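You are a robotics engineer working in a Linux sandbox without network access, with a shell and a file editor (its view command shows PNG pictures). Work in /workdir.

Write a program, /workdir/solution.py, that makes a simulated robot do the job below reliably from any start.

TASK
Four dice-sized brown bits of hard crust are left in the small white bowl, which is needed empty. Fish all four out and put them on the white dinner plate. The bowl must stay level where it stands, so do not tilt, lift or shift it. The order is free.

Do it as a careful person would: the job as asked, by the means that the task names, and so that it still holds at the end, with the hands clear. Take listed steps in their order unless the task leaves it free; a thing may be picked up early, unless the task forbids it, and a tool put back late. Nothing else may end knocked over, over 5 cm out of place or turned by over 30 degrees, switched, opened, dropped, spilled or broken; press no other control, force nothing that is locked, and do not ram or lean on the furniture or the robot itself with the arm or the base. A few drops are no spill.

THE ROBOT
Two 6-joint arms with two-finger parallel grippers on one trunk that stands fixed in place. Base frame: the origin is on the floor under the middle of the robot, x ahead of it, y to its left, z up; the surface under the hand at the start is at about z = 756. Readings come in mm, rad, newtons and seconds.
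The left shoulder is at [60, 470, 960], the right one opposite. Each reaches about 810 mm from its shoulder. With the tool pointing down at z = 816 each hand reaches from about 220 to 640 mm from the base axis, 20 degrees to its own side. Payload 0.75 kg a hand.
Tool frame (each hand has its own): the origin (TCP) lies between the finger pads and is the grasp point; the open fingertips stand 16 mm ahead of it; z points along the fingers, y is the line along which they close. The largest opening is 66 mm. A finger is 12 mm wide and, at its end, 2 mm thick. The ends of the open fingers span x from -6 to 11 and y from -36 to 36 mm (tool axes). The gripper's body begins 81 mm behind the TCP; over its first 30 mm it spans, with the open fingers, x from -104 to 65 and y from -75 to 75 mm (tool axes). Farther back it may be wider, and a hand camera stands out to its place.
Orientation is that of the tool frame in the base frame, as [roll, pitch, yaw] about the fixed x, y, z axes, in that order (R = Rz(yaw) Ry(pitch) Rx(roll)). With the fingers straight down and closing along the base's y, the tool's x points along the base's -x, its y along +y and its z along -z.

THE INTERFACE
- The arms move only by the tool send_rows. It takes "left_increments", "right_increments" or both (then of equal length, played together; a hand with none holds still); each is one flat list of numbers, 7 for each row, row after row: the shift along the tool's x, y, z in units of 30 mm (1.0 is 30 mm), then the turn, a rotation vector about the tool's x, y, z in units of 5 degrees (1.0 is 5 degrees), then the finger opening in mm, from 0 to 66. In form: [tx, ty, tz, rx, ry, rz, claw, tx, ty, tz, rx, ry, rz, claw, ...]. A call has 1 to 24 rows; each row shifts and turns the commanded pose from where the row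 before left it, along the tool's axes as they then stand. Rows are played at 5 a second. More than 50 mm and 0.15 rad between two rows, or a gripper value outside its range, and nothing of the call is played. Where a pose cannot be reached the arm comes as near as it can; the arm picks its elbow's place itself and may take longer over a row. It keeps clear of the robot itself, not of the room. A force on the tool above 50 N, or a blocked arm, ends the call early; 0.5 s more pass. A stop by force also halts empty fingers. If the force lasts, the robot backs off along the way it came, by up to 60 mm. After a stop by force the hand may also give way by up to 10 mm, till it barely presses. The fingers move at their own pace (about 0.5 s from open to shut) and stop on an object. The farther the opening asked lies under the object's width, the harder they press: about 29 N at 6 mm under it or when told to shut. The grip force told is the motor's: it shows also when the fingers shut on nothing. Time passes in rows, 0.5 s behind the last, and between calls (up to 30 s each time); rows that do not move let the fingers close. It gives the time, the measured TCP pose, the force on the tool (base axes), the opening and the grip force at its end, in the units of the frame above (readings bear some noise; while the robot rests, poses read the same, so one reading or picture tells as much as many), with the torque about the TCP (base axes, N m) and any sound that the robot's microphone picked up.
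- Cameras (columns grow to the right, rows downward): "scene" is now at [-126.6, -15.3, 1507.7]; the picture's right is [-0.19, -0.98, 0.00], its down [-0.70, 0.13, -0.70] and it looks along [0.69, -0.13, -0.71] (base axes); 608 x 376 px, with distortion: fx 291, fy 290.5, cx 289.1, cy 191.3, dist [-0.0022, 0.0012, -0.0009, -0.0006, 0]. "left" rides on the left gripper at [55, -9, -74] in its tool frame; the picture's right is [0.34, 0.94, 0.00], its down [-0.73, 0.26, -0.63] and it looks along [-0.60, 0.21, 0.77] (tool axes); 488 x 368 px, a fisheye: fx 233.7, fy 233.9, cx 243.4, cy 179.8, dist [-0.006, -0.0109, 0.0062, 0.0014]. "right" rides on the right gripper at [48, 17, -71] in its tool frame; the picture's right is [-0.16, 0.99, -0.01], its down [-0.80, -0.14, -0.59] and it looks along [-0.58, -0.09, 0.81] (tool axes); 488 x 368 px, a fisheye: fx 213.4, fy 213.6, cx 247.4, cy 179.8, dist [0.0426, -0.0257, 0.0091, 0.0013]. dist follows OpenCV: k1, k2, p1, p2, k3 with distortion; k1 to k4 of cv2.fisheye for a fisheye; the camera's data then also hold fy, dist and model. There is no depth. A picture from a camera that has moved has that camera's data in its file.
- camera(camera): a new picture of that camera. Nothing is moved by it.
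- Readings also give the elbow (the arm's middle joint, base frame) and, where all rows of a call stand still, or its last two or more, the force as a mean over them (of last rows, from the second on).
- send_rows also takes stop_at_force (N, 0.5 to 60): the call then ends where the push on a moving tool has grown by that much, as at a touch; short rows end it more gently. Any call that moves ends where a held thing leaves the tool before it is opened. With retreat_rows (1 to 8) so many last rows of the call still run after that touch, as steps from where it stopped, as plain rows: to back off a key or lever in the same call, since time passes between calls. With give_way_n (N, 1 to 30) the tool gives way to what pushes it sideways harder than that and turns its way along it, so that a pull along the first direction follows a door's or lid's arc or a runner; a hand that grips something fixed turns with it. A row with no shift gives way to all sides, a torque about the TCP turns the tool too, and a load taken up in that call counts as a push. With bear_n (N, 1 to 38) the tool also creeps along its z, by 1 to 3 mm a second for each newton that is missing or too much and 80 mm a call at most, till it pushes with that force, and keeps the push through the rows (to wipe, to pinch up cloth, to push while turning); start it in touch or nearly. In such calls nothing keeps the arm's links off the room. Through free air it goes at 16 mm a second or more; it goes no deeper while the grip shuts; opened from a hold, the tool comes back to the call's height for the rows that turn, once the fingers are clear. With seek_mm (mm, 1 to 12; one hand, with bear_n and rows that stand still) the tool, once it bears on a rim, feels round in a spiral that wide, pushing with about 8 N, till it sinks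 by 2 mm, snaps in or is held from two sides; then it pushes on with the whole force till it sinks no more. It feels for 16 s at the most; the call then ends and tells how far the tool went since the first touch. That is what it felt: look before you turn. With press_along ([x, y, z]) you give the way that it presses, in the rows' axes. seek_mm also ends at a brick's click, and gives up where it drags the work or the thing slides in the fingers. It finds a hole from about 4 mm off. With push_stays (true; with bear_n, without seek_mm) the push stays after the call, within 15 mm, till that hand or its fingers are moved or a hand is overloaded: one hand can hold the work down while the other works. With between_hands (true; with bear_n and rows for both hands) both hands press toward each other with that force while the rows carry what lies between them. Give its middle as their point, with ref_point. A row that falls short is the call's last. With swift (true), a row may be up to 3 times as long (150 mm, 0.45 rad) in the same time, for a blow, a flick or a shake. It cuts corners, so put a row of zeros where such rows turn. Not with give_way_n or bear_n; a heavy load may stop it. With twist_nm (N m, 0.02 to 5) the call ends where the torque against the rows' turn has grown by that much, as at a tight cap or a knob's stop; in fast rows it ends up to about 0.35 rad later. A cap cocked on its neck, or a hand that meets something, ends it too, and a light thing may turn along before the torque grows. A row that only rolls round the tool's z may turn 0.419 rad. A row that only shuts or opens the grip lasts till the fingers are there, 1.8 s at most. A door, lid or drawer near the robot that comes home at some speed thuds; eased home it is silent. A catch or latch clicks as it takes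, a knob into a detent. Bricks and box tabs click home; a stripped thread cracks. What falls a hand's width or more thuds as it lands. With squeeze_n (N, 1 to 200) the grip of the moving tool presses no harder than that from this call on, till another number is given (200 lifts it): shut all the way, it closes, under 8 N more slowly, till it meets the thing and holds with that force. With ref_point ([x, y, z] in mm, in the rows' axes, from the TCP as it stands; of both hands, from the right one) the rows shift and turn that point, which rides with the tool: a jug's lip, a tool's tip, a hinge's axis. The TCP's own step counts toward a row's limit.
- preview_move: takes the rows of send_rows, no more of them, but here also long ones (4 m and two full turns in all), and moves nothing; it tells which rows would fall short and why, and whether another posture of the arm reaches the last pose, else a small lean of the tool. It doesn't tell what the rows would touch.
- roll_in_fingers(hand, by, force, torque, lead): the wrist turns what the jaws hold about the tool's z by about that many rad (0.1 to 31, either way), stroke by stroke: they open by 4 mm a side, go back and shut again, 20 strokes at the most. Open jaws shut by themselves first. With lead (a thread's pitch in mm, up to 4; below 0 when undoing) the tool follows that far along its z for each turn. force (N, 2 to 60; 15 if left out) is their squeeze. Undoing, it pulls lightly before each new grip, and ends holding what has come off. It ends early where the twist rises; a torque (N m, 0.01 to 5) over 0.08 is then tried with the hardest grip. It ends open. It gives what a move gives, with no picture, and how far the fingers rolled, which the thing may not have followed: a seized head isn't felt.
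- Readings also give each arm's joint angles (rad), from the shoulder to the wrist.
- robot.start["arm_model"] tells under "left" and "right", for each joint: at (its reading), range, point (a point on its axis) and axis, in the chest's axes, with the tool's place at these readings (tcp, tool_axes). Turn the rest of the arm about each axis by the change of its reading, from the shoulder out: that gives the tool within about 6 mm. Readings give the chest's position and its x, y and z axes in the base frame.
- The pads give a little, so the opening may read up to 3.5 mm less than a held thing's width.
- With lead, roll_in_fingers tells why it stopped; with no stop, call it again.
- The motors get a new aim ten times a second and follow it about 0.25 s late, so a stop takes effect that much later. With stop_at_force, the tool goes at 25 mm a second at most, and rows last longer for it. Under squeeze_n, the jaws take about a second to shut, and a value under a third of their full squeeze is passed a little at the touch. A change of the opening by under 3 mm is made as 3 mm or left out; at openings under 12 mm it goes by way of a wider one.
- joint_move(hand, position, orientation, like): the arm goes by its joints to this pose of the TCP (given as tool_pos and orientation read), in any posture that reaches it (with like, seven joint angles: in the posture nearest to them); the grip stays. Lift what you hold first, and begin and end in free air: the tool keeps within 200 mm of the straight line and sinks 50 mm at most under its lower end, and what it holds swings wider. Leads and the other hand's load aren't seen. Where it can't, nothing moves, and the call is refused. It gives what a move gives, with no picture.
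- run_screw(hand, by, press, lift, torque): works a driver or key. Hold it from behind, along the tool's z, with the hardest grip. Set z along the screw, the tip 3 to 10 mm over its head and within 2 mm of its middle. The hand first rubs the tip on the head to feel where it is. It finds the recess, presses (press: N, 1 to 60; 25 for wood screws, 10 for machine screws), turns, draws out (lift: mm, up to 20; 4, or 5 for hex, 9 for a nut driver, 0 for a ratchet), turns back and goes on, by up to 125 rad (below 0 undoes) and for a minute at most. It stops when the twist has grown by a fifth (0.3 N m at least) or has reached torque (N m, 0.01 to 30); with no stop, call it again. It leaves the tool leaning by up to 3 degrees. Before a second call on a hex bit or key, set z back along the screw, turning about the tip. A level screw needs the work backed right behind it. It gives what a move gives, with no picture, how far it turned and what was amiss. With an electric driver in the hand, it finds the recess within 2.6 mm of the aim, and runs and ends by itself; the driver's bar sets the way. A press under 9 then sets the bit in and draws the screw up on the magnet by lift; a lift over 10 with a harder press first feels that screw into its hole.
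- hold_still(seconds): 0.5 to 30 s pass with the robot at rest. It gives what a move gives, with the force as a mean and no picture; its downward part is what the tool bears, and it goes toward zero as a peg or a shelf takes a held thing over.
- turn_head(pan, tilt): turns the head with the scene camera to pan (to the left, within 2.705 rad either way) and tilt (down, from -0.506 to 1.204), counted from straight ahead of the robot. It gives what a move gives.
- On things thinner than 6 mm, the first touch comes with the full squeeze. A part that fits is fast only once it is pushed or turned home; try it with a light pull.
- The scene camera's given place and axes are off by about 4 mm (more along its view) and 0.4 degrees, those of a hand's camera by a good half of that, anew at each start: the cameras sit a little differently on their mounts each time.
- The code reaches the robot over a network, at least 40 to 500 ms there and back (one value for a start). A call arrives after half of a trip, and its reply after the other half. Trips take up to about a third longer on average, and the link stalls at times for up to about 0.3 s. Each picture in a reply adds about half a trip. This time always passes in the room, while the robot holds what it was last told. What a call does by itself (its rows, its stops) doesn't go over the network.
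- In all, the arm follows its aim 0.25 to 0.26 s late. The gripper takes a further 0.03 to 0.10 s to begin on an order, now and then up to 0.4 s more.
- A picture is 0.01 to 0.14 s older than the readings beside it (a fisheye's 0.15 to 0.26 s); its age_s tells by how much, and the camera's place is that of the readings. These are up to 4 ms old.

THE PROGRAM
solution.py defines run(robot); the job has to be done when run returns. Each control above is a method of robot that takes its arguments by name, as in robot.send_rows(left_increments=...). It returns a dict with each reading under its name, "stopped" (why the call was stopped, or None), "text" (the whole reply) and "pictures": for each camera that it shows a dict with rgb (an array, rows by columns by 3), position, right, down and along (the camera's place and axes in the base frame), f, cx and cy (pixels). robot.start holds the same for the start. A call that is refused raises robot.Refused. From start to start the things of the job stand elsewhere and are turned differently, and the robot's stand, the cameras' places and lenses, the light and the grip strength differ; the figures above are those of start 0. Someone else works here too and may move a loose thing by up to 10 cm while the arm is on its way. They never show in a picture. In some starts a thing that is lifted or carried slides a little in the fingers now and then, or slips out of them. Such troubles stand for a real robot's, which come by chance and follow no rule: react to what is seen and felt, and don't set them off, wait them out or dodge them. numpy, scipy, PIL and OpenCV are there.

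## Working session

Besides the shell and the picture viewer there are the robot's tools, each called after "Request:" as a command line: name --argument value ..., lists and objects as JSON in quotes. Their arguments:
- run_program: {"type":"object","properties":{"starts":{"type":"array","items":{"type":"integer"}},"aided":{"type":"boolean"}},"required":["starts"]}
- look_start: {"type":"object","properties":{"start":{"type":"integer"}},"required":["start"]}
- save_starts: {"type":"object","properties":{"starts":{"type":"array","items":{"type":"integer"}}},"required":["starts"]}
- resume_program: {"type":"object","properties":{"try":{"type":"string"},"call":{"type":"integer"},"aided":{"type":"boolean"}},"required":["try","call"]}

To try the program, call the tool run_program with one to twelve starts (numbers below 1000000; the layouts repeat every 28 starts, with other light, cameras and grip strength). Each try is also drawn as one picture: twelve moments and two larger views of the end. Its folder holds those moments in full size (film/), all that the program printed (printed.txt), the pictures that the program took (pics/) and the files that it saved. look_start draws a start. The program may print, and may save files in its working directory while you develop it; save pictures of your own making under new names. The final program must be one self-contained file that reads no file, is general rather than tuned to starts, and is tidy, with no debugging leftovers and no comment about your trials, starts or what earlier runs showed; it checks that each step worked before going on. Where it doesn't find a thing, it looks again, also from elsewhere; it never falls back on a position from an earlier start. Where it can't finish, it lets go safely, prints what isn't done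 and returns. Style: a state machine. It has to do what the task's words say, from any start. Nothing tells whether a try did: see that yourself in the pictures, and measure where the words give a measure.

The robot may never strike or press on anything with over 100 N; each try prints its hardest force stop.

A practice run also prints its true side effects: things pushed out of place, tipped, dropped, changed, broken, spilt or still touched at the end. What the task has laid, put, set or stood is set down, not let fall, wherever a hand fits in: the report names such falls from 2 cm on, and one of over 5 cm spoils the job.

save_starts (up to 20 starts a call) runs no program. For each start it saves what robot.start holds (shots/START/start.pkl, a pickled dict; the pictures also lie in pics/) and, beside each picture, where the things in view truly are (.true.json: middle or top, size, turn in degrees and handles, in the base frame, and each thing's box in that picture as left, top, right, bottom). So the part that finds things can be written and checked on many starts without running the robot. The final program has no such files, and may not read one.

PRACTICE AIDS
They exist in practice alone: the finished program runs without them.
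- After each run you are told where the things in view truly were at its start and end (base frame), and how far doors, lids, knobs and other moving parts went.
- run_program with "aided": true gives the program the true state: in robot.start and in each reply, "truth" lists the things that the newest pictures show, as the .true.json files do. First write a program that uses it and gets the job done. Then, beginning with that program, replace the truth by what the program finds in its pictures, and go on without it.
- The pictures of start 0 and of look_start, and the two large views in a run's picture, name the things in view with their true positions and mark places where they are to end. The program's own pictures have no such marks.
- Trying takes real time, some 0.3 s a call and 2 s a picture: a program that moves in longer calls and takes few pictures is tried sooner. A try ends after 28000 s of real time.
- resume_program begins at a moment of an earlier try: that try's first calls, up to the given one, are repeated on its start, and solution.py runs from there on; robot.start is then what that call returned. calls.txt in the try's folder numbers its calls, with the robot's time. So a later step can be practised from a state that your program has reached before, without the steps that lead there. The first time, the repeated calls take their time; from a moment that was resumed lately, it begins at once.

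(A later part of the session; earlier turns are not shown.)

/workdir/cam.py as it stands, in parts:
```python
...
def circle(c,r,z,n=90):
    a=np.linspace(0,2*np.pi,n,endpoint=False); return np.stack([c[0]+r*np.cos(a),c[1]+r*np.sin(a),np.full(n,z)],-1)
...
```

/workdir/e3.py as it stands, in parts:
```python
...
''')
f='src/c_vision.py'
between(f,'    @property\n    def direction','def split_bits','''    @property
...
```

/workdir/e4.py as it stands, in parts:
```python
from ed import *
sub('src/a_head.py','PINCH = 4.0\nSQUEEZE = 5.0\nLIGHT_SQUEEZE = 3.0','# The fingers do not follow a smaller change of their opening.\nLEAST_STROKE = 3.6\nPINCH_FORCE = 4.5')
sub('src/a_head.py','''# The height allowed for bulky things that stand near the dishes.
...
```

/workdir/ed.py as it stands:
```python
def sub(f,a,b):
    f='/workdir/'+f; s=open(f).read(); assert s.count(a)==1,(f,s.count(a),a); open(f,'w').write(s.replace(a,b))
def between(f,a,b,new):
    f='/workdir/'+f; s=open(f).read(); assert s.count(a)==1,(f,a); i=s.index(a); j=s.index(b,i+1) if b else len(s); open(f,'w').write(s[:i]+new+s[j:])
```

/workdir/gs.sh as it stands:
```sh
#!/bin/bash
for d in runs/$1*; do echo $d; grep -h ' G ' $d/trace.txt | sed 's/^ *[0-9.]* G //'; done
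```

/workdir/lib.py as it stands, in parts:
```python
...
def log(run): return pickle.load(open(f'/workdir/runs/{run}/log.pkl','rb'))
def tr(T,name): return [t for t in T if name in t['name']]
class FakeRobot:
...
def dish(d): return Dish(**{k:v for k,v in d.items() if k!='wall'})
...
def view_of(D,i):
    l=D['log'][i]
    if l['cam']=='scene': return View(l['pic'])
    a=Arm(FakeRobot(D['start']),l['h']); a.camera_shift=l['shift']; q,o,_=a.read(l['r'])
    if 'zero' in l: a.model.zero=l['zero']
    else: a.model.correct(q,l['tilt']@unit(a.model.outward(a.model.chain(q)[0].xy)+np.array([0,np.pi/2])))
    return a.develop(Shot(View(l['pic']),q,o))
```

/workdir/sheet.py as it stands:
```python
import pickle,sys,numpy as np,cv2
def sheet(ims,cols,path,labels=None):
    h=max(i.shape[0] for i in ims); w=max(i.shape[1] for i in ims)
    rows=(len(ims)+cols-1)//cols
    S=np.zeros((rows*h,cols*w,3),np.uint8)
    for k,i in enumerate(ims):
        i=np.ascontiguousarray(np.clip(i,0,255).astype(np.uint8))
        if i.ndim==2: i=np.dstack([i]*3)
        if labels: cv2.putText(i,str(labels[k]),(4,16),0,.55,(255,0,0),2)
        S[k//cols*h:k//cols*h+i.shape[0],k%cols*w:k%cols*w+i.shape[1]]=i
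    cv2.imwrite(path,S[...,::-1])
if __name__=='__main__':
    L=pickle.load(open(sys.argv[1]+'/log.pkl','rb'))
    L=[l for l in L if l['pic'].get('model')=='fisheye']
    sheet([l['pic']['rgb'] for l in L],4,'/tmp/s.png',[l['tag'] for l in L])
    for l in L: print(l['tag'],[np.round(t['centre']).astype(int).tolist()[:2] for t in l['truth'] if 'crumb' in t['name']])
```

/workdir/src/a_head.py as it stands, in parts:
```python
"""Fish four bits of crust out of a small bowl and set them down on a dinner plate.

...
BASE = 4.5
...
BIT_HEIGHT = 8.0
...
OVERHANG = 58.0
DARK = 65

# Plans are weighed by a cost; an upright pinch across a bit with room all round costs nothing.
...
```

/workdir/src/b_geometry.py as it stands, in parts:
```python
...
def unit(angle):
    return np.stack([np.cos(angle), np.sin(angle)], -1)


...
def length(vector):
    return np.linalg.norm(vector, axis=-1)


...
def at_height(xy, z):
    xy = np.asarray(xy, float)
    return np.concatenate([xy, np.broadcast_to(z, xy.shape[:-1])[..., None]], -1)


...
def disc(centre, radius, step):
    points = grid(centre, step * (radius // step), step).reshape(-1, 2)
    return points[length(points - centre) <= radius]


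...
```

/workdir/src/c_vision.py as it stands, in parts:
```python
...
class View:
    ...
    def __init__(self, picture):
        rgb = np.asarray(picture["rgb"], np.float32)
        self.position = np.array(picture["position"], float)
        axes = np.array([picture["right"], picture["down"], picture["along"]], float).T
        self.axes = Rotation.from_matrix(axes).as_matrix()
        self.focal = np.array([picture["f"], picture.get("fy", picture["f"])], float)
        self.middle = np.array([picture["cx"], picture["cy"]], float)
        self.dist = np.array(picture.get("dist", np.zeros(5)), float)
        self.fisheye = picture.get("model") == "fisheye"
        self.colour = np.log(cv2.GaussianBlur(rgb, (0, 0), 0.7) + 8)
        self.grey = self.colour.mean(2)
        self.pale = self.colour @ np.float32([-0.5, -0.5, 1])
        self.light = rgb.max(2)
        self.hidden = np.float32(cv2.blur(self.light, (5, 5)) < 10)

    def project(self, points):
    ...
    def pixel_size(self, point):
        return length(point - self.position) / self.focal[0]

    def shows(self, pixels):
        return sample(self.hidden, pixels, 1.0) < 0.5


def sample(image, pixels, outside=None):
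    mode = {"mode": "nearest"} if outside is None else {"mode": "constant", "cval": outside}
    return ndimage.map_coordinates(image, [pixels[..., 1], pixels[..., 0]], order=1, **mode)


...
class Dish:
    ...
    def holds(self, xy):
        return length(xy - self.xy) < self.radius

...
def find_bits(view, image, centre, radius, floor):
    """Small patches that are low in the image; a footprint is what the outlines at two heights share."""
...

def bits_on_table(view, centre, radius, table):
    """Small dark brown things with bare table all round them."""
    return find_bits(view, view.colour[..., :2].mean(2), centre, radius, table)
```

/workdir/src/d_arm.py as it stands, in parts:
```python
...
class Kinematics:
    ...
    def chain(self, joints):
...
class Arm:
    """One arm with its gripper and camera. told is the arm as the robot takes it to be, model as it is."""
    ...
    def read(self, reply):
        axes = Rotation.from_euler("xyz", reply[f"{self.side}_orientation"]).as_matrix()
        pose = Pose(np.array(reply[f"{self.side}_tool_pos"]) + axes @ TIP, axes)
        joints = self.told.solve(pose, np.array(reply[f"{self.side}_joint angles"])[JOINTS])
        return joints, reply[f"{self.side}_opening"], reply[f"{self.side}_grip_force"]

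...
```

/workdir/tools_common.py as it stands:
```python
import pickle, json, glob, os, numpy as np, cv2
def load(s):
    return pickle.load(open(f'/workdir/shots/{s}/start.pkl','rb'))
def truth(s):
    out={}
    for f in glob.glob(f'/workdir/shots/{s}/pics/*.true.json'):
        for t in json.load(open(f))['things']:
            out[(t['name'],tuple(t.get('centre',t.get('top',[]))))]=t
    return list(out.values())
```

```bash
cd /workdir && ./gs.sh 029 | cut -c1-150; cat > /tmp/t.py <<'E'
import sys; sys.path.insert(0,'/workdir')
from lib import *
ims=[];lab=[]
for run in sorted(glob.glob('runs/029*')):
    L=log(run[5:])['log']; I=[i for i,l in enumerate(L) if l['tag']=='SEARCH']
    for i in (I[0],I[1],I[4]): ims.append(np.asarray(L[i]['pic']['rgb'])); lab.append(f'{run[9:]} {i}')
sheet(ims,3,'/tmp/s.png',lab)
E
python /tmp/t.py
```

```text
runs/029_start22
28s l9,0 w12/25 R7 c19x11 a-7 r23 $1 f-0 e-1,-1(1) ^+3.8 >+3.0 o12.6 v+0.0 >-0.0 o10.2 g3 ^+2.6 o10.2 g3 =10.2 ok B1
78s l23,-3 w11/24 R5 c17x11 a-26 r34 $3 f-0 e-0,-1 ^+1.1 >+1.4 o14.1 v-0.3 >+0.1 o9.6 g6(1) ^+3.4 o9.6 g6 =9.6 ok B1
129s l17,3 w15/28 R6 c23x13 a11 r33 $2 f-0 e-0,2 ^+3.1 >+1.9 o15.0 v-0.2 >+0.0 o12.9 g3(1) ^+2.5 o12.9 g3 =12.9 ok B1
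173s l0,-20 w14/0 R7 c19x13 a-7 r29 $6 f+1 e1,-0 ^+0.7 z+4.9 F-6 r14 =0.0 raked B0
198s l0,0 w18/31 R6 c19x13 a86 r16 $1 f-0 e-1,1 ^+1.3(1) >+1.4 o18.6 v+0.2 >-0.0 o17.1 g6 ^+3.3 o16.8 g5(1) =16.8 ok B1
runs/029_start25
27s l0,0 w11/24 R10 c19x12 a-14 r21 $0 f-3 e-1,1(1) ^+1.3 >+1.0 o14.2 v-0.1 >-0.0 o10.1 g6(1) ^+4.2 o10.1 g6(1) =10.1 ok B1
76s l20,-3 w14/27 R6 c24x13 a-13 r37 $2 f-2 e-3,2 ^+1.0 ^+2.4 >+2.4 o16.5 v+0.2 >-0.4 o11.6 g5 ^+2.9 o11.6 g6 =11.6 ok B0
138s l11,-3 w13/26 R5 c19x11 a8 r27 $1 f-0 e0,-1(1) ^+1.0 >+1.5 o12.9 v-0.1 >-0.1 o10.4 g3(1) ^+5.3 o10.4 g3 =10.4 ok B1
181s l9,3 w17/30 R6 c18x12 a-85 r25 $6 f+0 e0,-0 ^+1.7 >+1.7 o17.9 v+0.0 >+0.0 o15.6 g6 t4 ^+7.3 o15.6 g5 =15.6 ok B0
runs/029_start26
32s l0,0 w11/24 R7 c19x11 a-9 r21 $0 f-2 e0,-1 ^+2.7(1) >+2.9 o11.3 v-0.2 >+0.0 o9.9 g5 ^+5.1 o9.9 g6 =9.9 ok B1
88s l17,0 w12/25 R6 c23x12 a-0 r35 $1 f-1 e-1,1 ^+1.0 >+0.9 o14.8 v+0.0 >-0.0 o10.4 g22(1) ^+3.7 o10.7 g6 =11.3 ok B1
150s l26,-3 w12/25 R5 c19x12 a-5 r40 $4 f-1 e1,-0 ^+1.9(1) >+2.7 o12.5 v-0.1 >+0.0 o10.7 g5(1) ^+4.4 o10.7 g5(1) =10.7 ok B1
197s l20,-3 w17/27 R5 c17x11 a59 r42 $11 f-1 e0,-2 ^+2.9 >+3.1 o20.0 v+0.2 >+0.0 o15.4 g4(1) ^+3.6 o9.9 g10 =3.8(21) FAIL B21
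237s l23,0 w11/24 R6 c17x11 a-5 r45 $7 f-0 e1,-1 ^+1.9(1) >+3.2 o11.6 v+0.7 =7.2(1) FAIL B0
276s l0,-20 w15/0 R4 c17x11 a-89 r45 $14 f+6 e0,1(2) ^+1.9 z+6.6 F-8 r45 =0.0 raked B2
303s l0,-20 w15/0 R3 c17x11 a83 r46 $21 f+6 e0,0 ^+0.9(1) z+6.3 F-8 r46 =0.0 raked B1
331s l26,0 w12/25 R6 c17x11 a-12 r48 $20 f-0 e1,-0 ^+3.5 >+2.9 o12.2 v+0.6 =9.0(1) FAIL B1
370s l20,-11 w14/0 R2 c17x11 a27 r49 $31 f-0 e1,-2 ^+1.4 z+5.3 F-8 r45 =0.0 raked B0
417s l0,-20 w15/0 R4 c17x11 a-83 r46 $33 f+2 e0,1 ^+3.6 z+8.7 F-9 r39 =0.0 raked B0
446s l0,-20 w15/0 R4 c17x11 a-85 r39 $34 f-0 e-1,0 ^+1.6(1) z+5.7 F-9 r9 =0.0 raked B1
484s l0,0 w17/30 R11 c17x11 a82 r11 $11 f+0 e1,0 ^+2.9 >+3.2 o20.0 v+0.4 >+0.6 o14.8 g5 ^+5.9 o14.5 g4 =14.5 ok B0
```

View /tmp/s.png

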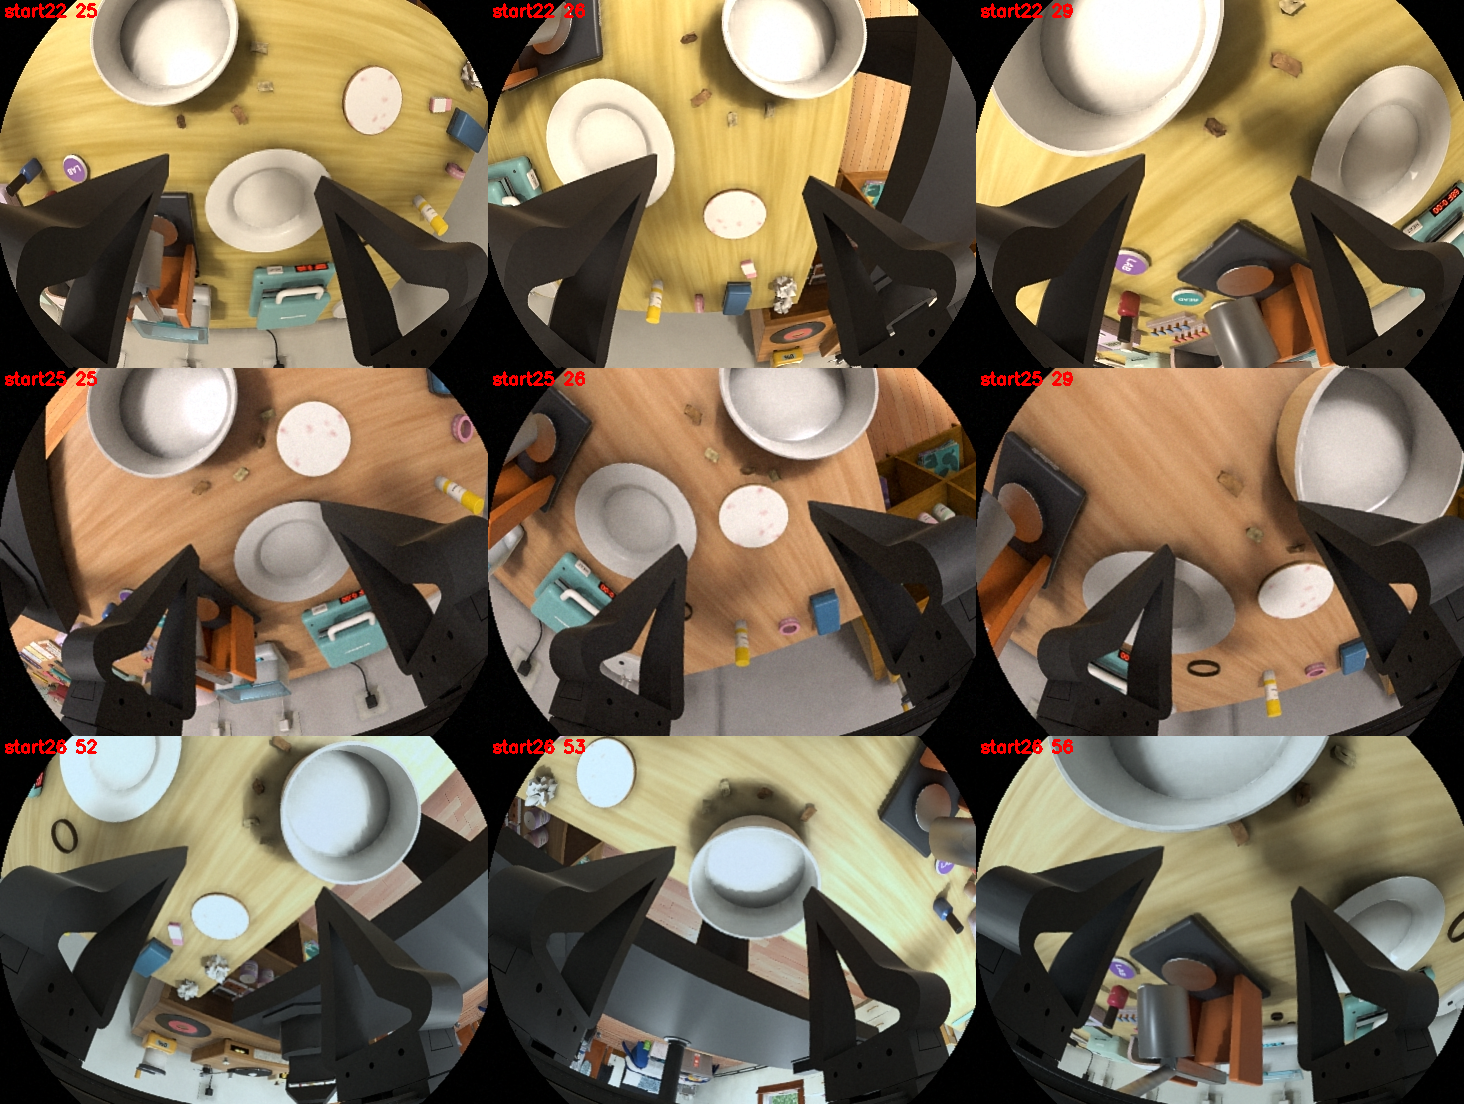

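```bash
cd /workdir && cat > moved.py <<'E'
from lib import *
import os
for run in [r for r in sorted(os.listdir('runs')) if r[:3] in sys.argv[1:]]:
    seen={}; o=[]
    for i,l in enumerate(log(run)['log']):
        N=[t['name'] for t in l['truth'] or []]
        for t in l['truth'] or []:
            n=t['name']
            if any(k in n for k in('crumb','crumpled','badge blank')) or N.count(n)>1: continue
            if n in seen and length(np.subtract(t['centre'],seen[n][0]))>(5 if n in('small bowl','dinner plate') else 1.5): o.append(f"{n}:{length(np.subtract(t['centre'],seen[n][0])):.0f}@{seen[n][1]}-{i}{l['tag']}")
            seen[n]=t['centre'],i
    if o: print(run,*o[:8])
E
python moved.py 023 024 025 026 028 029; cat > /tmp/e.py <<'E'
import sys; sys.path.insert(0,'/workdir')
from ed import *
between('src/c_vision.py','def bits_on_table',None,'''def bits_on_table(view, centre, radius, table):
    """Small brownish things that differ from the grain of the bare table round them."""
    def colours(image, xy):
        pixels = view.project(at_height(xy, table + BIT_HEIGHT / 2))
        return np.stack([sample(image[..., k], pixels[view.shows(pixels)]) for k in range(3)], -1)

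    def tint(xy):
        difference = colours(view.colour, xy) - wood
        return length(difference - difference.mean(1, keepdims=True))

    area = disc(centre, radius + 40, 4.0)
    size = int(40 / view.pixel_size(at_height(centre, table))) | 1
    grain = cv2.GaussianBlur(view.colour - cv2.medianBlur(np.uint8(45 * view.colour + 0.5), size) / 45, (0, 0), size / 40)
    samples = colours(grain, area)
    if len(samples) < 100:
        return []
    wood = np.median(colours(view.colour, area)[np.argsort(colours(view.colour, area) @ PALE)[:len(samples) // 2]], axis=0)
    spread = np.cov(samples[length(samples) < np.percentile(length(samples), 75)].T) + 0.003 ** 2 * np.eye(3)
    oddness = np.sqrt((grain @ np.linalg.inv(spread) * grain).sum(2))
    view.oddness = oddness
    bits = find_bits(view, -0.035 * np.minimum(oddness, 14), centre, radius, table)
    ring = 19 * unit(np.linspace(0, 2 * np.pi, 30, endpoint=False))
    for bit in bits:
        bit.info = (np.sum(tint(bit.xy + ring) < 0.17), np.median(tint(bit.points)), np.median(colours(grain, bit.points).mean(1)),
                    np.percentile(sample(oddness, view.project(at_height(bit.xy + ring, table))), 70),
                    np.median(sample(oddness, view.project(at_height(bit.points, table + 4)))))
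    return bits
''')
sub('src/c_vision.py','self.colour @ np.float32([-0.5, -0.5, 1])','self.colour @ PALE')
sub('src/a_head.py','DARK = 65\n','\n# Colours: the least light of anything pale, and what tells white from brown in logarithmic red, green, blue.\nDARK = 65\nPALE = np.float32([-0.5, -0.5, 1])\n')
E
python /tmp/e.py; cat > t_tab.py <<'E'
from lib import *
ims=[];lab=[];T=[];F=[];miss=0
for run in sorted(glob.glob('runs/029*')):
    D=log(run[5:]); L=D['log']; I=[i for i,l in enumerate(L) if l['tag']=='SEARCH']
    C={tuple(t['centre'][:2]) for i in I for t in tr(L[i]['truth'],'crumb')}; C=np.array(list(C)); tb=[t for i in I for t in tr(L[i]['truth'],'small bowl')][0]
    for k,i in enumerate(I):
        v=view_of(D,i); b=dish(L[i]['bowl']); p=dish(L[i]['plate']); c=C+b.xy-tb['centre'][:2]; z=b.floor-BASE
        a=Arm(FakeRobot(D['start']),L[i]['h']); a.model.zero=L[i]['zero']; xy=a.model.chain(a.read(L[i]['r'])[0])[0].xy
        cen,rad=(c.mean(0),140) if k<3 else (xy,50)
        bits=[x for x in bits_on_table(v,cen,rad,z) if not(b.holds(x.xy) or p.holds(x.xy))]
        im=np.uint8(np.clip(v.oddness*16,0,255))[...,None].repeat(3,2).copy() if hasattr(v,'oddness') else np.array(L[i]['pic']['rgb'])
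        for x in bits:
            ok=length(c-x.xy).min()<11; lo,br=np.sqrt(12*np.linalg.eigvalsh(np.cov(x.points.T)))[::-1]
            (T if ok else F).append([*getattr(x,'info',()),lo,br]); cv2.circle(im,tuple(np.int32(v.project(at_height(x.xy,z+4)))),12,(0,255,0) if ok else (255,0,0),1)
        miss+=sum(length(q-cen)<rad-15 and not any(length(x.xy-q)<11 for x in bits) for q in c)
        if k in(0,4): ims.append(im); lab.append(f'{run[9:]} {i}')
np.set_printoptions(precision=2); print(len(T),len(F),miss)
for X in(T,F):
    if X: print(np.percentile(X,[0,10,50,90,100],axis=0))
sheet(ims[::2]+ims[1::2],3,'/tmp/s.png',lab[::2]+lab[1::2])
E
python t_tab.py
```

```text
023_start6 dinner plate:33@28-29CHECK_BOWL
023_start8 dinner plate:6@25-26CHECK_PLATE small bowl:9@38-39CHECK_BOWL
023_start9 small bowl:6@28-29CHECK_BOWL
024_start10 small bowl:7@26-27CARRY dinner plate:9@41-42CHECK_BOWL
024_start5 small bowl:15@26-27CHECK_BOWL
024_start8 dinner plate:7@10-11CHECK_PLATE dinner plate:5@16-17CHECK_PLATE small bowl:9@26-27CHECK_BOWL
025_start13 small bowl:12@17-18CHECK_BOWL small bowl:8@32-33CHECK_BOWL dinner plate:9@43-45CHECK_BOWL
025_start5 dinner plate:7@13-14CHECK_PLATE
025_start8 small bowl:5@14-15CARRY dinner plate:6@16-17CHECK_PLATE small bowl:7@41-42CHECK_BOWL
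026_start15 small bowl:7@28-29CHECK_BOWL small bowl:29@31-32CHECK_BOWL
026_start16 small bowl:14@22-23CARRY
029_start22 badge press lever:31@28-29SEARCH badge press:21@28-29SEARCH
029_start26 small bowl:21@22-23CHECK_BOWL
64 72 8
[[20.    0.01 -0.7   1.37  5.6   9.86  4.26]
 [27.3   0.03 -0.43  1.79  6.55 13.1   7.31]
 [30.    0.08 -0.23  2.68  8.6  16.73 10.86]
 [30.    0.17 -0.05  4.01 15.15 23.25 14.09]
 [30.    0.23  0.06  5.91 22.44 33.47 18.89]]
[[ 0.    0.01 -0.62  1.03  3.95  8.1   4.34]
 [11.1   0.02 -0.44  2.43  4.77  9.5   6.52]
 [18.    0.06  0.    4.24  7.09 16.53  8.99]
 [30.    0.39  0.2   7.26 14.17 25.76 12.24]
 [30.    0.5   0.3  13.85 23.17 37.97 15.09]]
```

View /tmp/s.png

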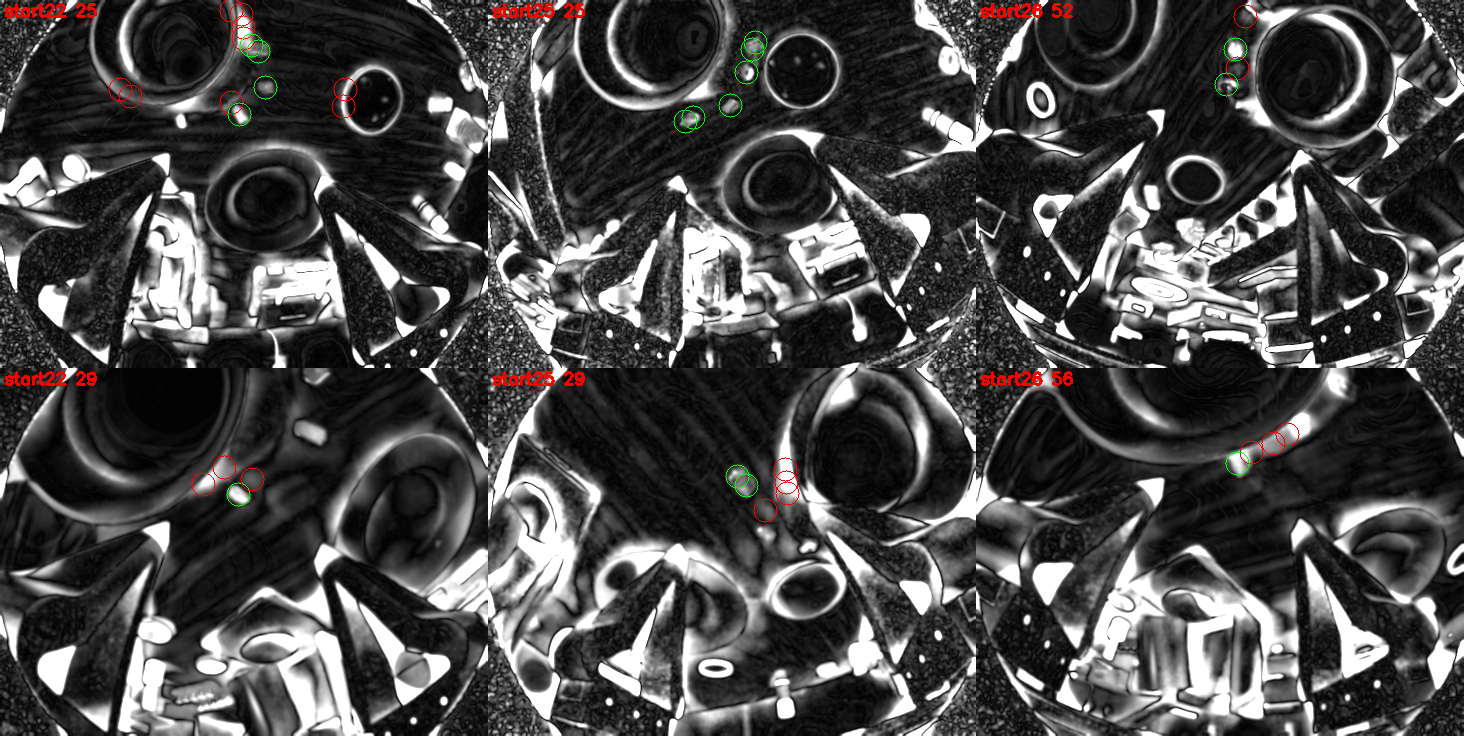

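```bash
cd /workdir && wc -l src/*.py && cat src/a_head.py src/b_geometry.py src/c_vision.py
```

```text
   62 src/a_head.py
  118 src/b_geometry.py
  263 src/c_vision.py
  319 src/d_arm.py
  166 src/e_plan.py
  394 src/f_job.py
 1322 total
"""Fish four bits of crust out of a small bowl and set them down on a dinner plate.

The scene camera finds the two dishes; the hand camera then measures the bowl and
guides the fingertips to each bit. Floors are found by touch. Lengths are in mm and
angles in rad throughout.
"""
from collections import Counter
from copy import copy
from dataclasses import dataclass, field, replace
from enum import Enum, auto
from functools import cache, cached_property

import cv2
import numpy as np
from scipy import ndimage
from scipy.optimize import least_squares, linear_sum_assignment
from scipy.spatial.transform import Rotation

# The robot.
JOINTS = [0, 1, 3, 4, 5, 6]
SHOULDER, ELBOW, WRIST = 1, 2, [3, 4]
JITTER = np.array([2.0, 3.0, 5.0, 2.5, 3.5, 3.0]) / 1000
LEAST_ELBOW_BEND = 0.68
MOST_ROLL = 2.8
TIP = np.array([3.0, 0.0, 16.0])
WIDE_OPEN = 66.0
# The fingers overshoot an opening under NARROW. A hard grip would shoot a bit away, so it is
# pinched lightly, toward an opening that it cannot fit into.
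NARROW = 12.6
PINCH = 4.0
SQUEEZE = 4.0
HARD_GRIP = 19.0
# Sections of a finger: height over its tip, back edge, front edge, thickness.
FINGER = np.array([(0, -5, 5.5, 1.2), (45, -24, 15.5, 22.2), (52, -27, 22, 25.3), (58, -30, 25, 25.3),
                   (68, -30, 23, 25.3), (90, -30, 20, 25.3)])
# Half the outline of the hand's underside (camera, rail, bracket), from the fingertips in tool axes.
PALM = np.array([(64, 0, -80), (64, 30, -80), (22, 35, -95), (22, 75, -95), (-35, 75, -95),
                 (-42, 35, -97), (-48, 35, -112), (-120, 35, -112), (-120, 0, -112)])

# Rough sizes, which serve only to begin the search.
TABLE = 760.0
BOWL_RADIUS = 69.0
BOWL_SHAPE = 0.76
PLATE_RADIUS = 92.0
PLATE_HEIGHT = 24.0
WALL = 6.5
BASE = 4.5
LIP = 5.5
BITS = 4
BIT_HEIGHT = 8.0
BIT_AREA = 170.0
# The height allowed for bulky things that stand near the dishes, and how far they may overhang.
TALL = 260.0
OVERHANG = 58.0

# Colours: the least light of anything pale, and what tells white from brown in logarithmic red, green, blue.
DARK = 65
PALE = np.float32([-0.5, -0.5, 1])

# Plans are weighed by a cost; an upright pinch across a bit with room all round costs nothing.
RAKE_COST = 5.5
MOST_COST = 150.0


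# ---------------------------------------------------------------- geometry

def unit(angle):
    return np.stack([np.cos(angle), np.sin(angle)], -1)


def bearing(vector):
    return np.arctan2(vector[..., 1], vector[..., 0])


def length(vector):
    return np.linalg.norm(vector, axis=-1)


def wrap(angle):
    return (angle + np.pi) % (2 * np.pi) - np.pi


def at_height(xy, z):
    xy = np.asarray(xy, float)
    return np.concatenate([xy, np.broadcast_to(z, xy.shape[:-1])[..., None]], -1)


def meet_level(eye, rays, z):
    return eye[:2] + rays[:, :2] * (z - eye[2]) / rays[:, 2:]


def grid(centre, half, step):
    axis = np.arange(-half, half + step / 2, step)
    return np.stack(np.meshgrid(axis, axis), -1) + centre


def disc(centre, radius, step):
    points = grid(centre, step * (radius // step), step).reshape(-1, 2)
    return points[length(points - centre) <= radius]


def turn(vector):
    return Rotation.from_rotvec(vector).as_matrix()


def turn_vector(matrix):
    return Rotation.from_matrix(matrix).as_rotvec()


def leaning(lean):
    """The turn that tips the upright toward lean, by the angle that is its length."""
    return turn(np.cross([0, 0, 1], at_height(lean, 0)))


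def pointing_down(heading, lean=(0.0, 0.0)):
    """Tool axes with the hand camera looking along heading and the wrist leant toward lean."""
    return leaning(lean) @ turn(np.multiply.outer(heading, [0, 0, 1])) @ np.diag([-1.0, 1.0, -1.0])


@dataclass
class Pose:
    """Where the middle of the fingertips is, and the tool's axes; or a whole stack of both."""
    tip: np.ndarray
    axes: np.ndarray

    def __getitem__(self, index):
        return Pose(self.tip[index], self.axes[index])

    @property
    def xy(self):
        return self.tip[..., :2]

    @property
    def z(self):
        return self.tip[..., 2]

    @property
    def lean(self):
        up = -self.axes[:, 2]
        return unit(bearing(up)) * np.arctan2(length(up[:2]), up[2])

    @property
    def heading(self):
        return bearing(-leaning(-self.lean) @ self.axes[:, 0])

    def place(self, points):
        return self.tip[..., None, :] + points @ np.swapaxes(self.axes, -1, -2)

    def at(self, z):
        return Pose(at_height(self.xy, z), self.axes)

    def angle_to(self, other):
        return np.arccos(np.clip(((self.axes * other.axes).sum((-1, -2)) - 1) / 2, -1, 1))

    def toward(self, other, part):
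        return Pose(self.tip + part * (other.tip - self.tip),
                    self.axes @ turn(part * turn_vector(self.axes.T @ other.axes)))


def finger_corners(opening, heights):
    """Corners of the fingers' sections in tool axes, by finger and height; the outer two come last."""
    back, front, thick = (np.interp(heights, FINGER[:, 0], column) for column in FINGER.T[1:])
    one = np.stack([np.stack([x, opening / 2 + y, -heights], -1)
                    for y in (0 * thick, thick) for x in (back, front)], 1)
    return np.array([one * [1, -1, 1], one])


def fingertips(opening):
    return finger_corners(opening, np.zeros(1)).reshape(-1, 3)


def finger_edges(opening):
    return finger_corners(opening, np.r_[0:36:12, 36:72:5, 75.0])[:, :, 2:].reshape(-1, 3)


@cache
def palm_edges():
    half = np.concatenate([np.linspace(a, b, int(length(b - a) / 12) + 1, endpoint=False)
                           for a, b in zip(PALM, PALM[1:])])
    return np.concatenate([half, half * [1, -1, 1]])


# ---------------------------------------------------------------- vision

class View:
    """One picture with its camera model."""

    def __init__(self, picture):
        rgb = np.asarray(picture["rgb"], np.float32)
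        self.position = np.array(picture["position"], float)
        axes = np.array([picture["right"], picture["down"], picture["along"]], float).T
        self.axes = Rotation.from_matrix(axes).as_matrix()
        self.focal = np.array([picture["f"], picture.get("fy", picture["f"])], float)
        self.middle = np.array([picture["cx"], picture["cy"]], float)
        self.dist = np.array(picture.get("dist", np.zeros(5)), float)
        self.fisheye = picture.get("model") == "fisheye"
        self.colour = np.log(cv2.GaussianBlur(rgb, (0, 0), 0.7) + 8)
        self.grey = self.colour.mean(2)
        self.pale = self.colour @ PALE
        self.light = rgb.max(2)
        self.hidden = np.float32(cv2.blur(self.light, (5, 5)) < 10)

    def project(self, points):
        x, y, z = np.moveaxis((points - self.position) @ self.axes, -1, 0)
        k = self.dist
        if self.fisheye:
            off = np.hypot(x, y) + 1e-9
            angle = np.arctan2(off, z)
            scale = angle * np.polyval([k[3], k[2], k[1], k[0], 1], angle ** 2) / off
            flat = [x * scale, y * scale]
        else:
            z = np.maximum(z, np.hypot(x, y) / 3 + 1e-9)
            x, y = x / z, y / z
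            r2 = x * x + y * y
            scale = np.polyval([k[4], k[1], k[0], 1], r2)
            flat = [x * scale + 2 * k[2] * x * y + k[3] * (r2 + 2 * x * x),
                    y * scale + 2 * k[3] * x * y + k[2] * (r2 + 2 * y * y)]
        return np.stack(flat, -1) * self.focal + self.middle

    def pixel_size(self, point):
        return length(point - self.position) / self.focal[0]

    def shows(self, pixels):
        return sample(self.hidden, pixels, 1.0) < 0.5


def sample(image, pixels, outside=None):
    mode = {"mode": "nearest"} if outside is None else {"mode": "constant", "cval": outside}
    return ndimage.map_coordinates(image, [pixels[..., 1], pixels[..., 0]], order=1, **mode)


def round_kernel(size):
    return cv2.getStructuringElement(cv2.MORPH_ELLIPSE, (int(size) | 1,) * 2)


def finger_mask(view, pose, opening):
    mask = np.zeros(view.light.shape, np.uint8)
    for sections in view.project(pose.place(finger_corners(opening, np.linspace(0, 90, 15)))):
        for pair in zip(sections, sections[1:]):
            cv2.fillConvexPoly(mask, cv2.convexHull(np.int32(np.concatenate(pair) * 16)), 1, shift=4)
    return np.float32(mask)


def finger_evidence(view, pose, opening, shifts):
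    """How well the outline of the fingertips lies on dark-to-light edges, for each shift in pixels."""
    mask = cv2.GaussianBlur(finger_mask(view, pose, opening), (0, 0), 1.2)
    points = np.argwhere(np.abs(mask - 0.5) < 0.18)[:, ::-1]
    points = points[length(points[:, None] - view.project(pose.place(fingertips(opening)))).min(1) < 16]
    inward = unit(bearing(np.stack([sample(slope, points) for slope in np.gradient(mask)[::-1]], -1)))
    inner, outer = (sample(view.grey, shifts[:, None] + points + gap * inward) for gap in (1.7, -0.7))
    return np.tanh((outer - inner) / 0.5).mean(1)


@dataclass
class Dish:
    """A round white dish; side is the height of its outside, if that shows, as a part of the radius."""
    xy: np.ndarray | None
    radius: float
    rim: float
    floor: float
    side: float = 0.0
    quality: float = 0.0

    def holds(self, xy):
        return length(xy - self.xy) < self.radius

    def clearance(self, points, inside):
        """How far points are from the wall, for a hand that reaches inside or beside it."""
        out, over = length(points[..., :2] - self.xy), points[..., 2] - self.rim - LIP
        beside = np.where(inside, self.radius - WALL + 0.04 * np.minimum(over, 0) - out, out - self.radius)
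        return np.where(over > 0, np.hypot(np.maximum(beside, 0), over), beside).min(-1)


ROUGH_BOWL = Dish(None, BOWL_RADIUS, TABLE + BOWL_SHAPE * BOWL_RADIUS, TABLE + BASE, BOWL_SHAPE)
ROUGH_PLATE = Dish(None, PLATE_RADIUS, TABLE + PLATE_HEIGHT, TABLE + BASE)


def outline(view, dish, xy, radius, count):
    """Directions, scales and heights of the dish's outline: its rim, or its foot where its side shows."""
    out = unit(np.linspace(0, 2 * np.pi, count, endpoint=False))
    beyond = (view.position[:2] - xy) @ out.T - radius
    drop = dish.side * radius
    foot = beyond * drop > 0.03 * radius * (view.position[2] - dish.rim)
    return out, np.where(foot, 0.97, 1.0), np.where(foot, dish.rim - drop, dish.rim)


def outline_score(view, dish, centres, radius):
    out, scale, z = outline(view, dish, centres, radius, 32)
    inner, outer = (view.project(at_height(centres[:, None] + out * (radius * scale + gap)[..., None], z))
                    for gap in (-8, 8))
    seen = view.shows(inner) & view.shows(outer)
    white, light = sample(view.pale, inner), sample(view.light, inner)
    edge = white - sample(view.pale, outer) - 0.5 * np.abs(white - np.median(white, axis=1, keepdims=True))
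    counts = seen & (light > 0.4 * np.median(view.light[view.light > DARK]))
    return (np.clip(edge / 0.12, -0.3, 1) * counts).sum(1) / np.maximum(seen.sum(1), 14)


def rim_edges(view, dish, reach):
    """Where white ends, on spokes across the outline; also how many spokes are in view."""
    out, scale, z = outline(view, dish, dish.xy, dish.radius, 120)
    pixel = view.pixel_size(at_height(dish.xy, dish.rim))
    radii = dish.radius * scale[:, None] + np.arange(-reach - 3 * pixel, reach + 3 * pixel, pixel / 4)
    pixels = view.project(at_height(dish.xy + out[:, None] * radii[..., None], z[:, None]))
    fall = -16 * ndimage.gaussian_filter1d(sample(view.pale, pixels), 4, axis=1, order=1, mode="nearest")
    best = np.arange(len(out)), np.argmax(fall, axis=1)
    seen = ndimage.minimum_filter1d(view.shows(pixels), 17, axis=1)[best]
    good = seen & (fall[best] > 0.06) & (sample(view.light, pixels[:, 0]) > DARK)
    return (dish.xy + out * radii[best][:, None])[good], scale[good], seen.sum()


def fit_dish(view, dish, resize):
    pixel = view.pixel_size(at_height(dish.xy, dish.rim))
    for reach in (10, 6, 3):
        points, scale, seen = rim_edges(view, dish, reach)
        if len(points) < 16:
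            return replace(dish, quality=0.0)
        fit = least_squares(lambda v: length(points - dish.xy - v[:2]) - (dish.radius + v[2:].sum()) * scale,
                            np.zeros(2 + resize), loss="cauchy", f_scale=max(pixel, reach / 4))
        quality = np.sum(np.abs(fit.fun) < 1.5 + pixel) / max(seen, 48)
        dish = replace(dish, xy=dish.xy + fit.x[:2], radius=dish.radius + fit.x[2:].sum(), quality=quality)
    return dish


def find_dish(view, dish, centres, spread=0.0):
    """The best match for the dish round the given centres, its size free by the part spread; or None."""
    radii = np.unique(dish.radius * (1 + spread * np.array([-0.5, 0, 0.5])))
    scores = np.array([outline_score(view, dish, centres, radius) for radius in radii])
    score, size = scores.max(0), scores.argmax(0)
    found, merit = None, 0.0
    for _ in range(4):
        best = np.argmax(score)
        if score[best] < 0.25:
            break
        fit = fit_dish(view, replace(dish, xy=centres[best], radius=radii[size[best]]), spread > 0)
        if abs(fit.radius / dish.radius - 1) <= spread and fit.quality > 0.45 and fit.quality * score[best] > merit:
            found, merit = fit, fit.quality * score[best]
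        score[length(centres - centres[best]) < dish.radius / 2] = 0
    return found


def has_moved(view, dish):
    points, _, seen = rim_edges(view, dish, 12)
    return seen > 12 and len(points) < 0.5 * seen


@dataclass
class Bit:
    """The points of a bit's footprint, and the plans that were tried on it."""
    points: np.ndarray
    attempts: list = field(default_factory=list)

    @cached_property
    def xy(self):
        return self.points.mean(0)

    @cached_property
    def direction(self):
        _, (first, second), angle = cv2.minAreaRect(np.float32(self.points))
        box = np.radians(angle + 90 * (second > first))
        spread = bearing(np.linalg.eigh(np.cov(self.points.T))[1][:, 1])
        return bearing(unit(2 * box) + unit(2 * spread)) / 2

    @cached_property
    def stubby(self):
        """From 0 for a slender or lumpy bit to 1 for a broad tile, whose ends give a better hold than its sides."""
        long, broad = np.sqrt(12 * np.linalg.eigvalsh(np.cov(self.points.T)))[::-1]
        return np.interp(broad, [8.8, 9.8], [0, 1]) * np.interp(long / broad, [1.58, 1.72], [1, 0])

    def between_fingers(self, frame):
        """The middle and the width of the part that lies between fingers which close along frame[1]."""
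        along, across = frame @ (self.points - self.xy).T
        across = across[np.abs(along) < 7]
        return self.xy + frame[1] * (across.max() + across.min()) / 2, np.ptp(across) + 1.2


def recognise(bits, earlier):
    """Hands on what was tried to the bits of a new picture, most of which lie where they lay."""
    moves = np.reshape([length(bit.xy - old.xy) for bit in bits for old in earlier], (len(bits), len(earlier)))
    for new, old in zip(*linear_sum_assignment(np.sqrt(moves))):
        bits[new].attempts = earlier[old].attempts
    return bits


def split_bits(mask, xy, step):
    """The patches of a mask; one that is too large for a single bit is cut across its length."""
    labels, count = ndimage.label(mask)
    bits = []
    for label in range(1, count + 1):
        patch = Bit(xy[labels == label])
        size = len(patch.points) * step ** 2 / BIT_AREA
        if 0.25 < size < BITS + 1:
            order = np.argsort(patch.points @ unit(patch.direction))
            bits += [Bit(part) for part in np.array_split(patch.points[order], max(int(size + 0.4), 1))]
    return bits


def find_bits(view, image, centre, radius, floor):
    """Small patches that are low in the image; a footprint is what the outlines at two heights share."""
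    step = 0.5
    xy = grid(centre, radius, step)
    low, high = (view.project(at_height(xy, floor + part * BIT_HEIGHT)) for part in (0.3, 0.7))
    level = np.maximum(sample(image, low), sample(image, high))
    seen = view.shows(low) & (length(xy - centre) < radius)
    smooth = np.float32(np.where(seen, ndimage.uniform_filter(level, 5), -9))
    depth = (cv2.morphologyEx(smooth, cv2.MORPH_CLOSE, round_kernel(24 / step)) - level) * seen
    peak = ndimage.maximum_filter(ndimage.uniform_filter(depth, 9), 17)
    mask = ndimage.binary_fill_holes((depth > 0.5 * peak) & (peak > 0.14))
    return split_bits(ndimage.binary_opening(mask, iterations=3), xy, step)


def bits_in(view, dish, floor):
    """Brown things on white china."""
    bits = find_bits(view, view.pale, dish.xy, dish.radius - 9, floor)
    return [bit for bit in bits if length(bit.xy - dish.xy) < dish.radius - 13]


def bits_on_table(view, centre, radius, table):
    """Small brownish things that differ from the grain of the bare table round them."""
    def colours(image, xy):
        pixels = view.project(at_height(xy, table + BIT_HEIGHT / 2))
        return np.stack([sample(image[..., k], pixels[view.shows(pixels)]) for k in range(3)], -1)

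    def tint(xy):
        difference = colours(view.colour, xy) - wood
        return length(difference - difference.mean(1, keepdims=True))

    area = disc(centre, radius + 40, 4.0)
    size = int(40 / view.pixel_size(at_height(centre, table))) | 1
    grain = cv2.GaussianBlur(view.colour - cv2.medianBlur(np.uint8(45 * view.colour + 0.5), size) / 45, (0, 0), size / 40)
    samples = colours(grain, area)
    if len(samples) < 100:
        return []
    wood = np.median(colours(view.colour, area)[np.argsort(colours(view.colour, area) @ PALE)[:len(samples) // 2]], axis=0)
    spread = np.cov(samples[length(samples) < np.percentile(length(samples), 75)].T) + 0.003 ** 2 * np.eye(3)
    oddness = np.sqrt((grain @ np.linalg.inv(spread) * grain).sum(2))
    view.oddness = oddness
    bits = find_bits(view, -0.035 * np.minimum(oddness, 14), centre, radius, table)
    ring = 19 * unit(np.linspace(0, 2 * np.pi, 30, endpoint=False))
    for bit in bits:
        bit.info = (np.sum(tint(bit.xy + ring) < 0.17), np.median(tint(bit.points)), np.median(colours(grain, bit.points).mean(1)),
                    np.percentile(sample(oddness, view.project(at_height(bit.xy + ring, table))), 70),
                    np.median(sample(oddness, view.project(at_height(bit.points, table + 4)))))
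    return bits
```

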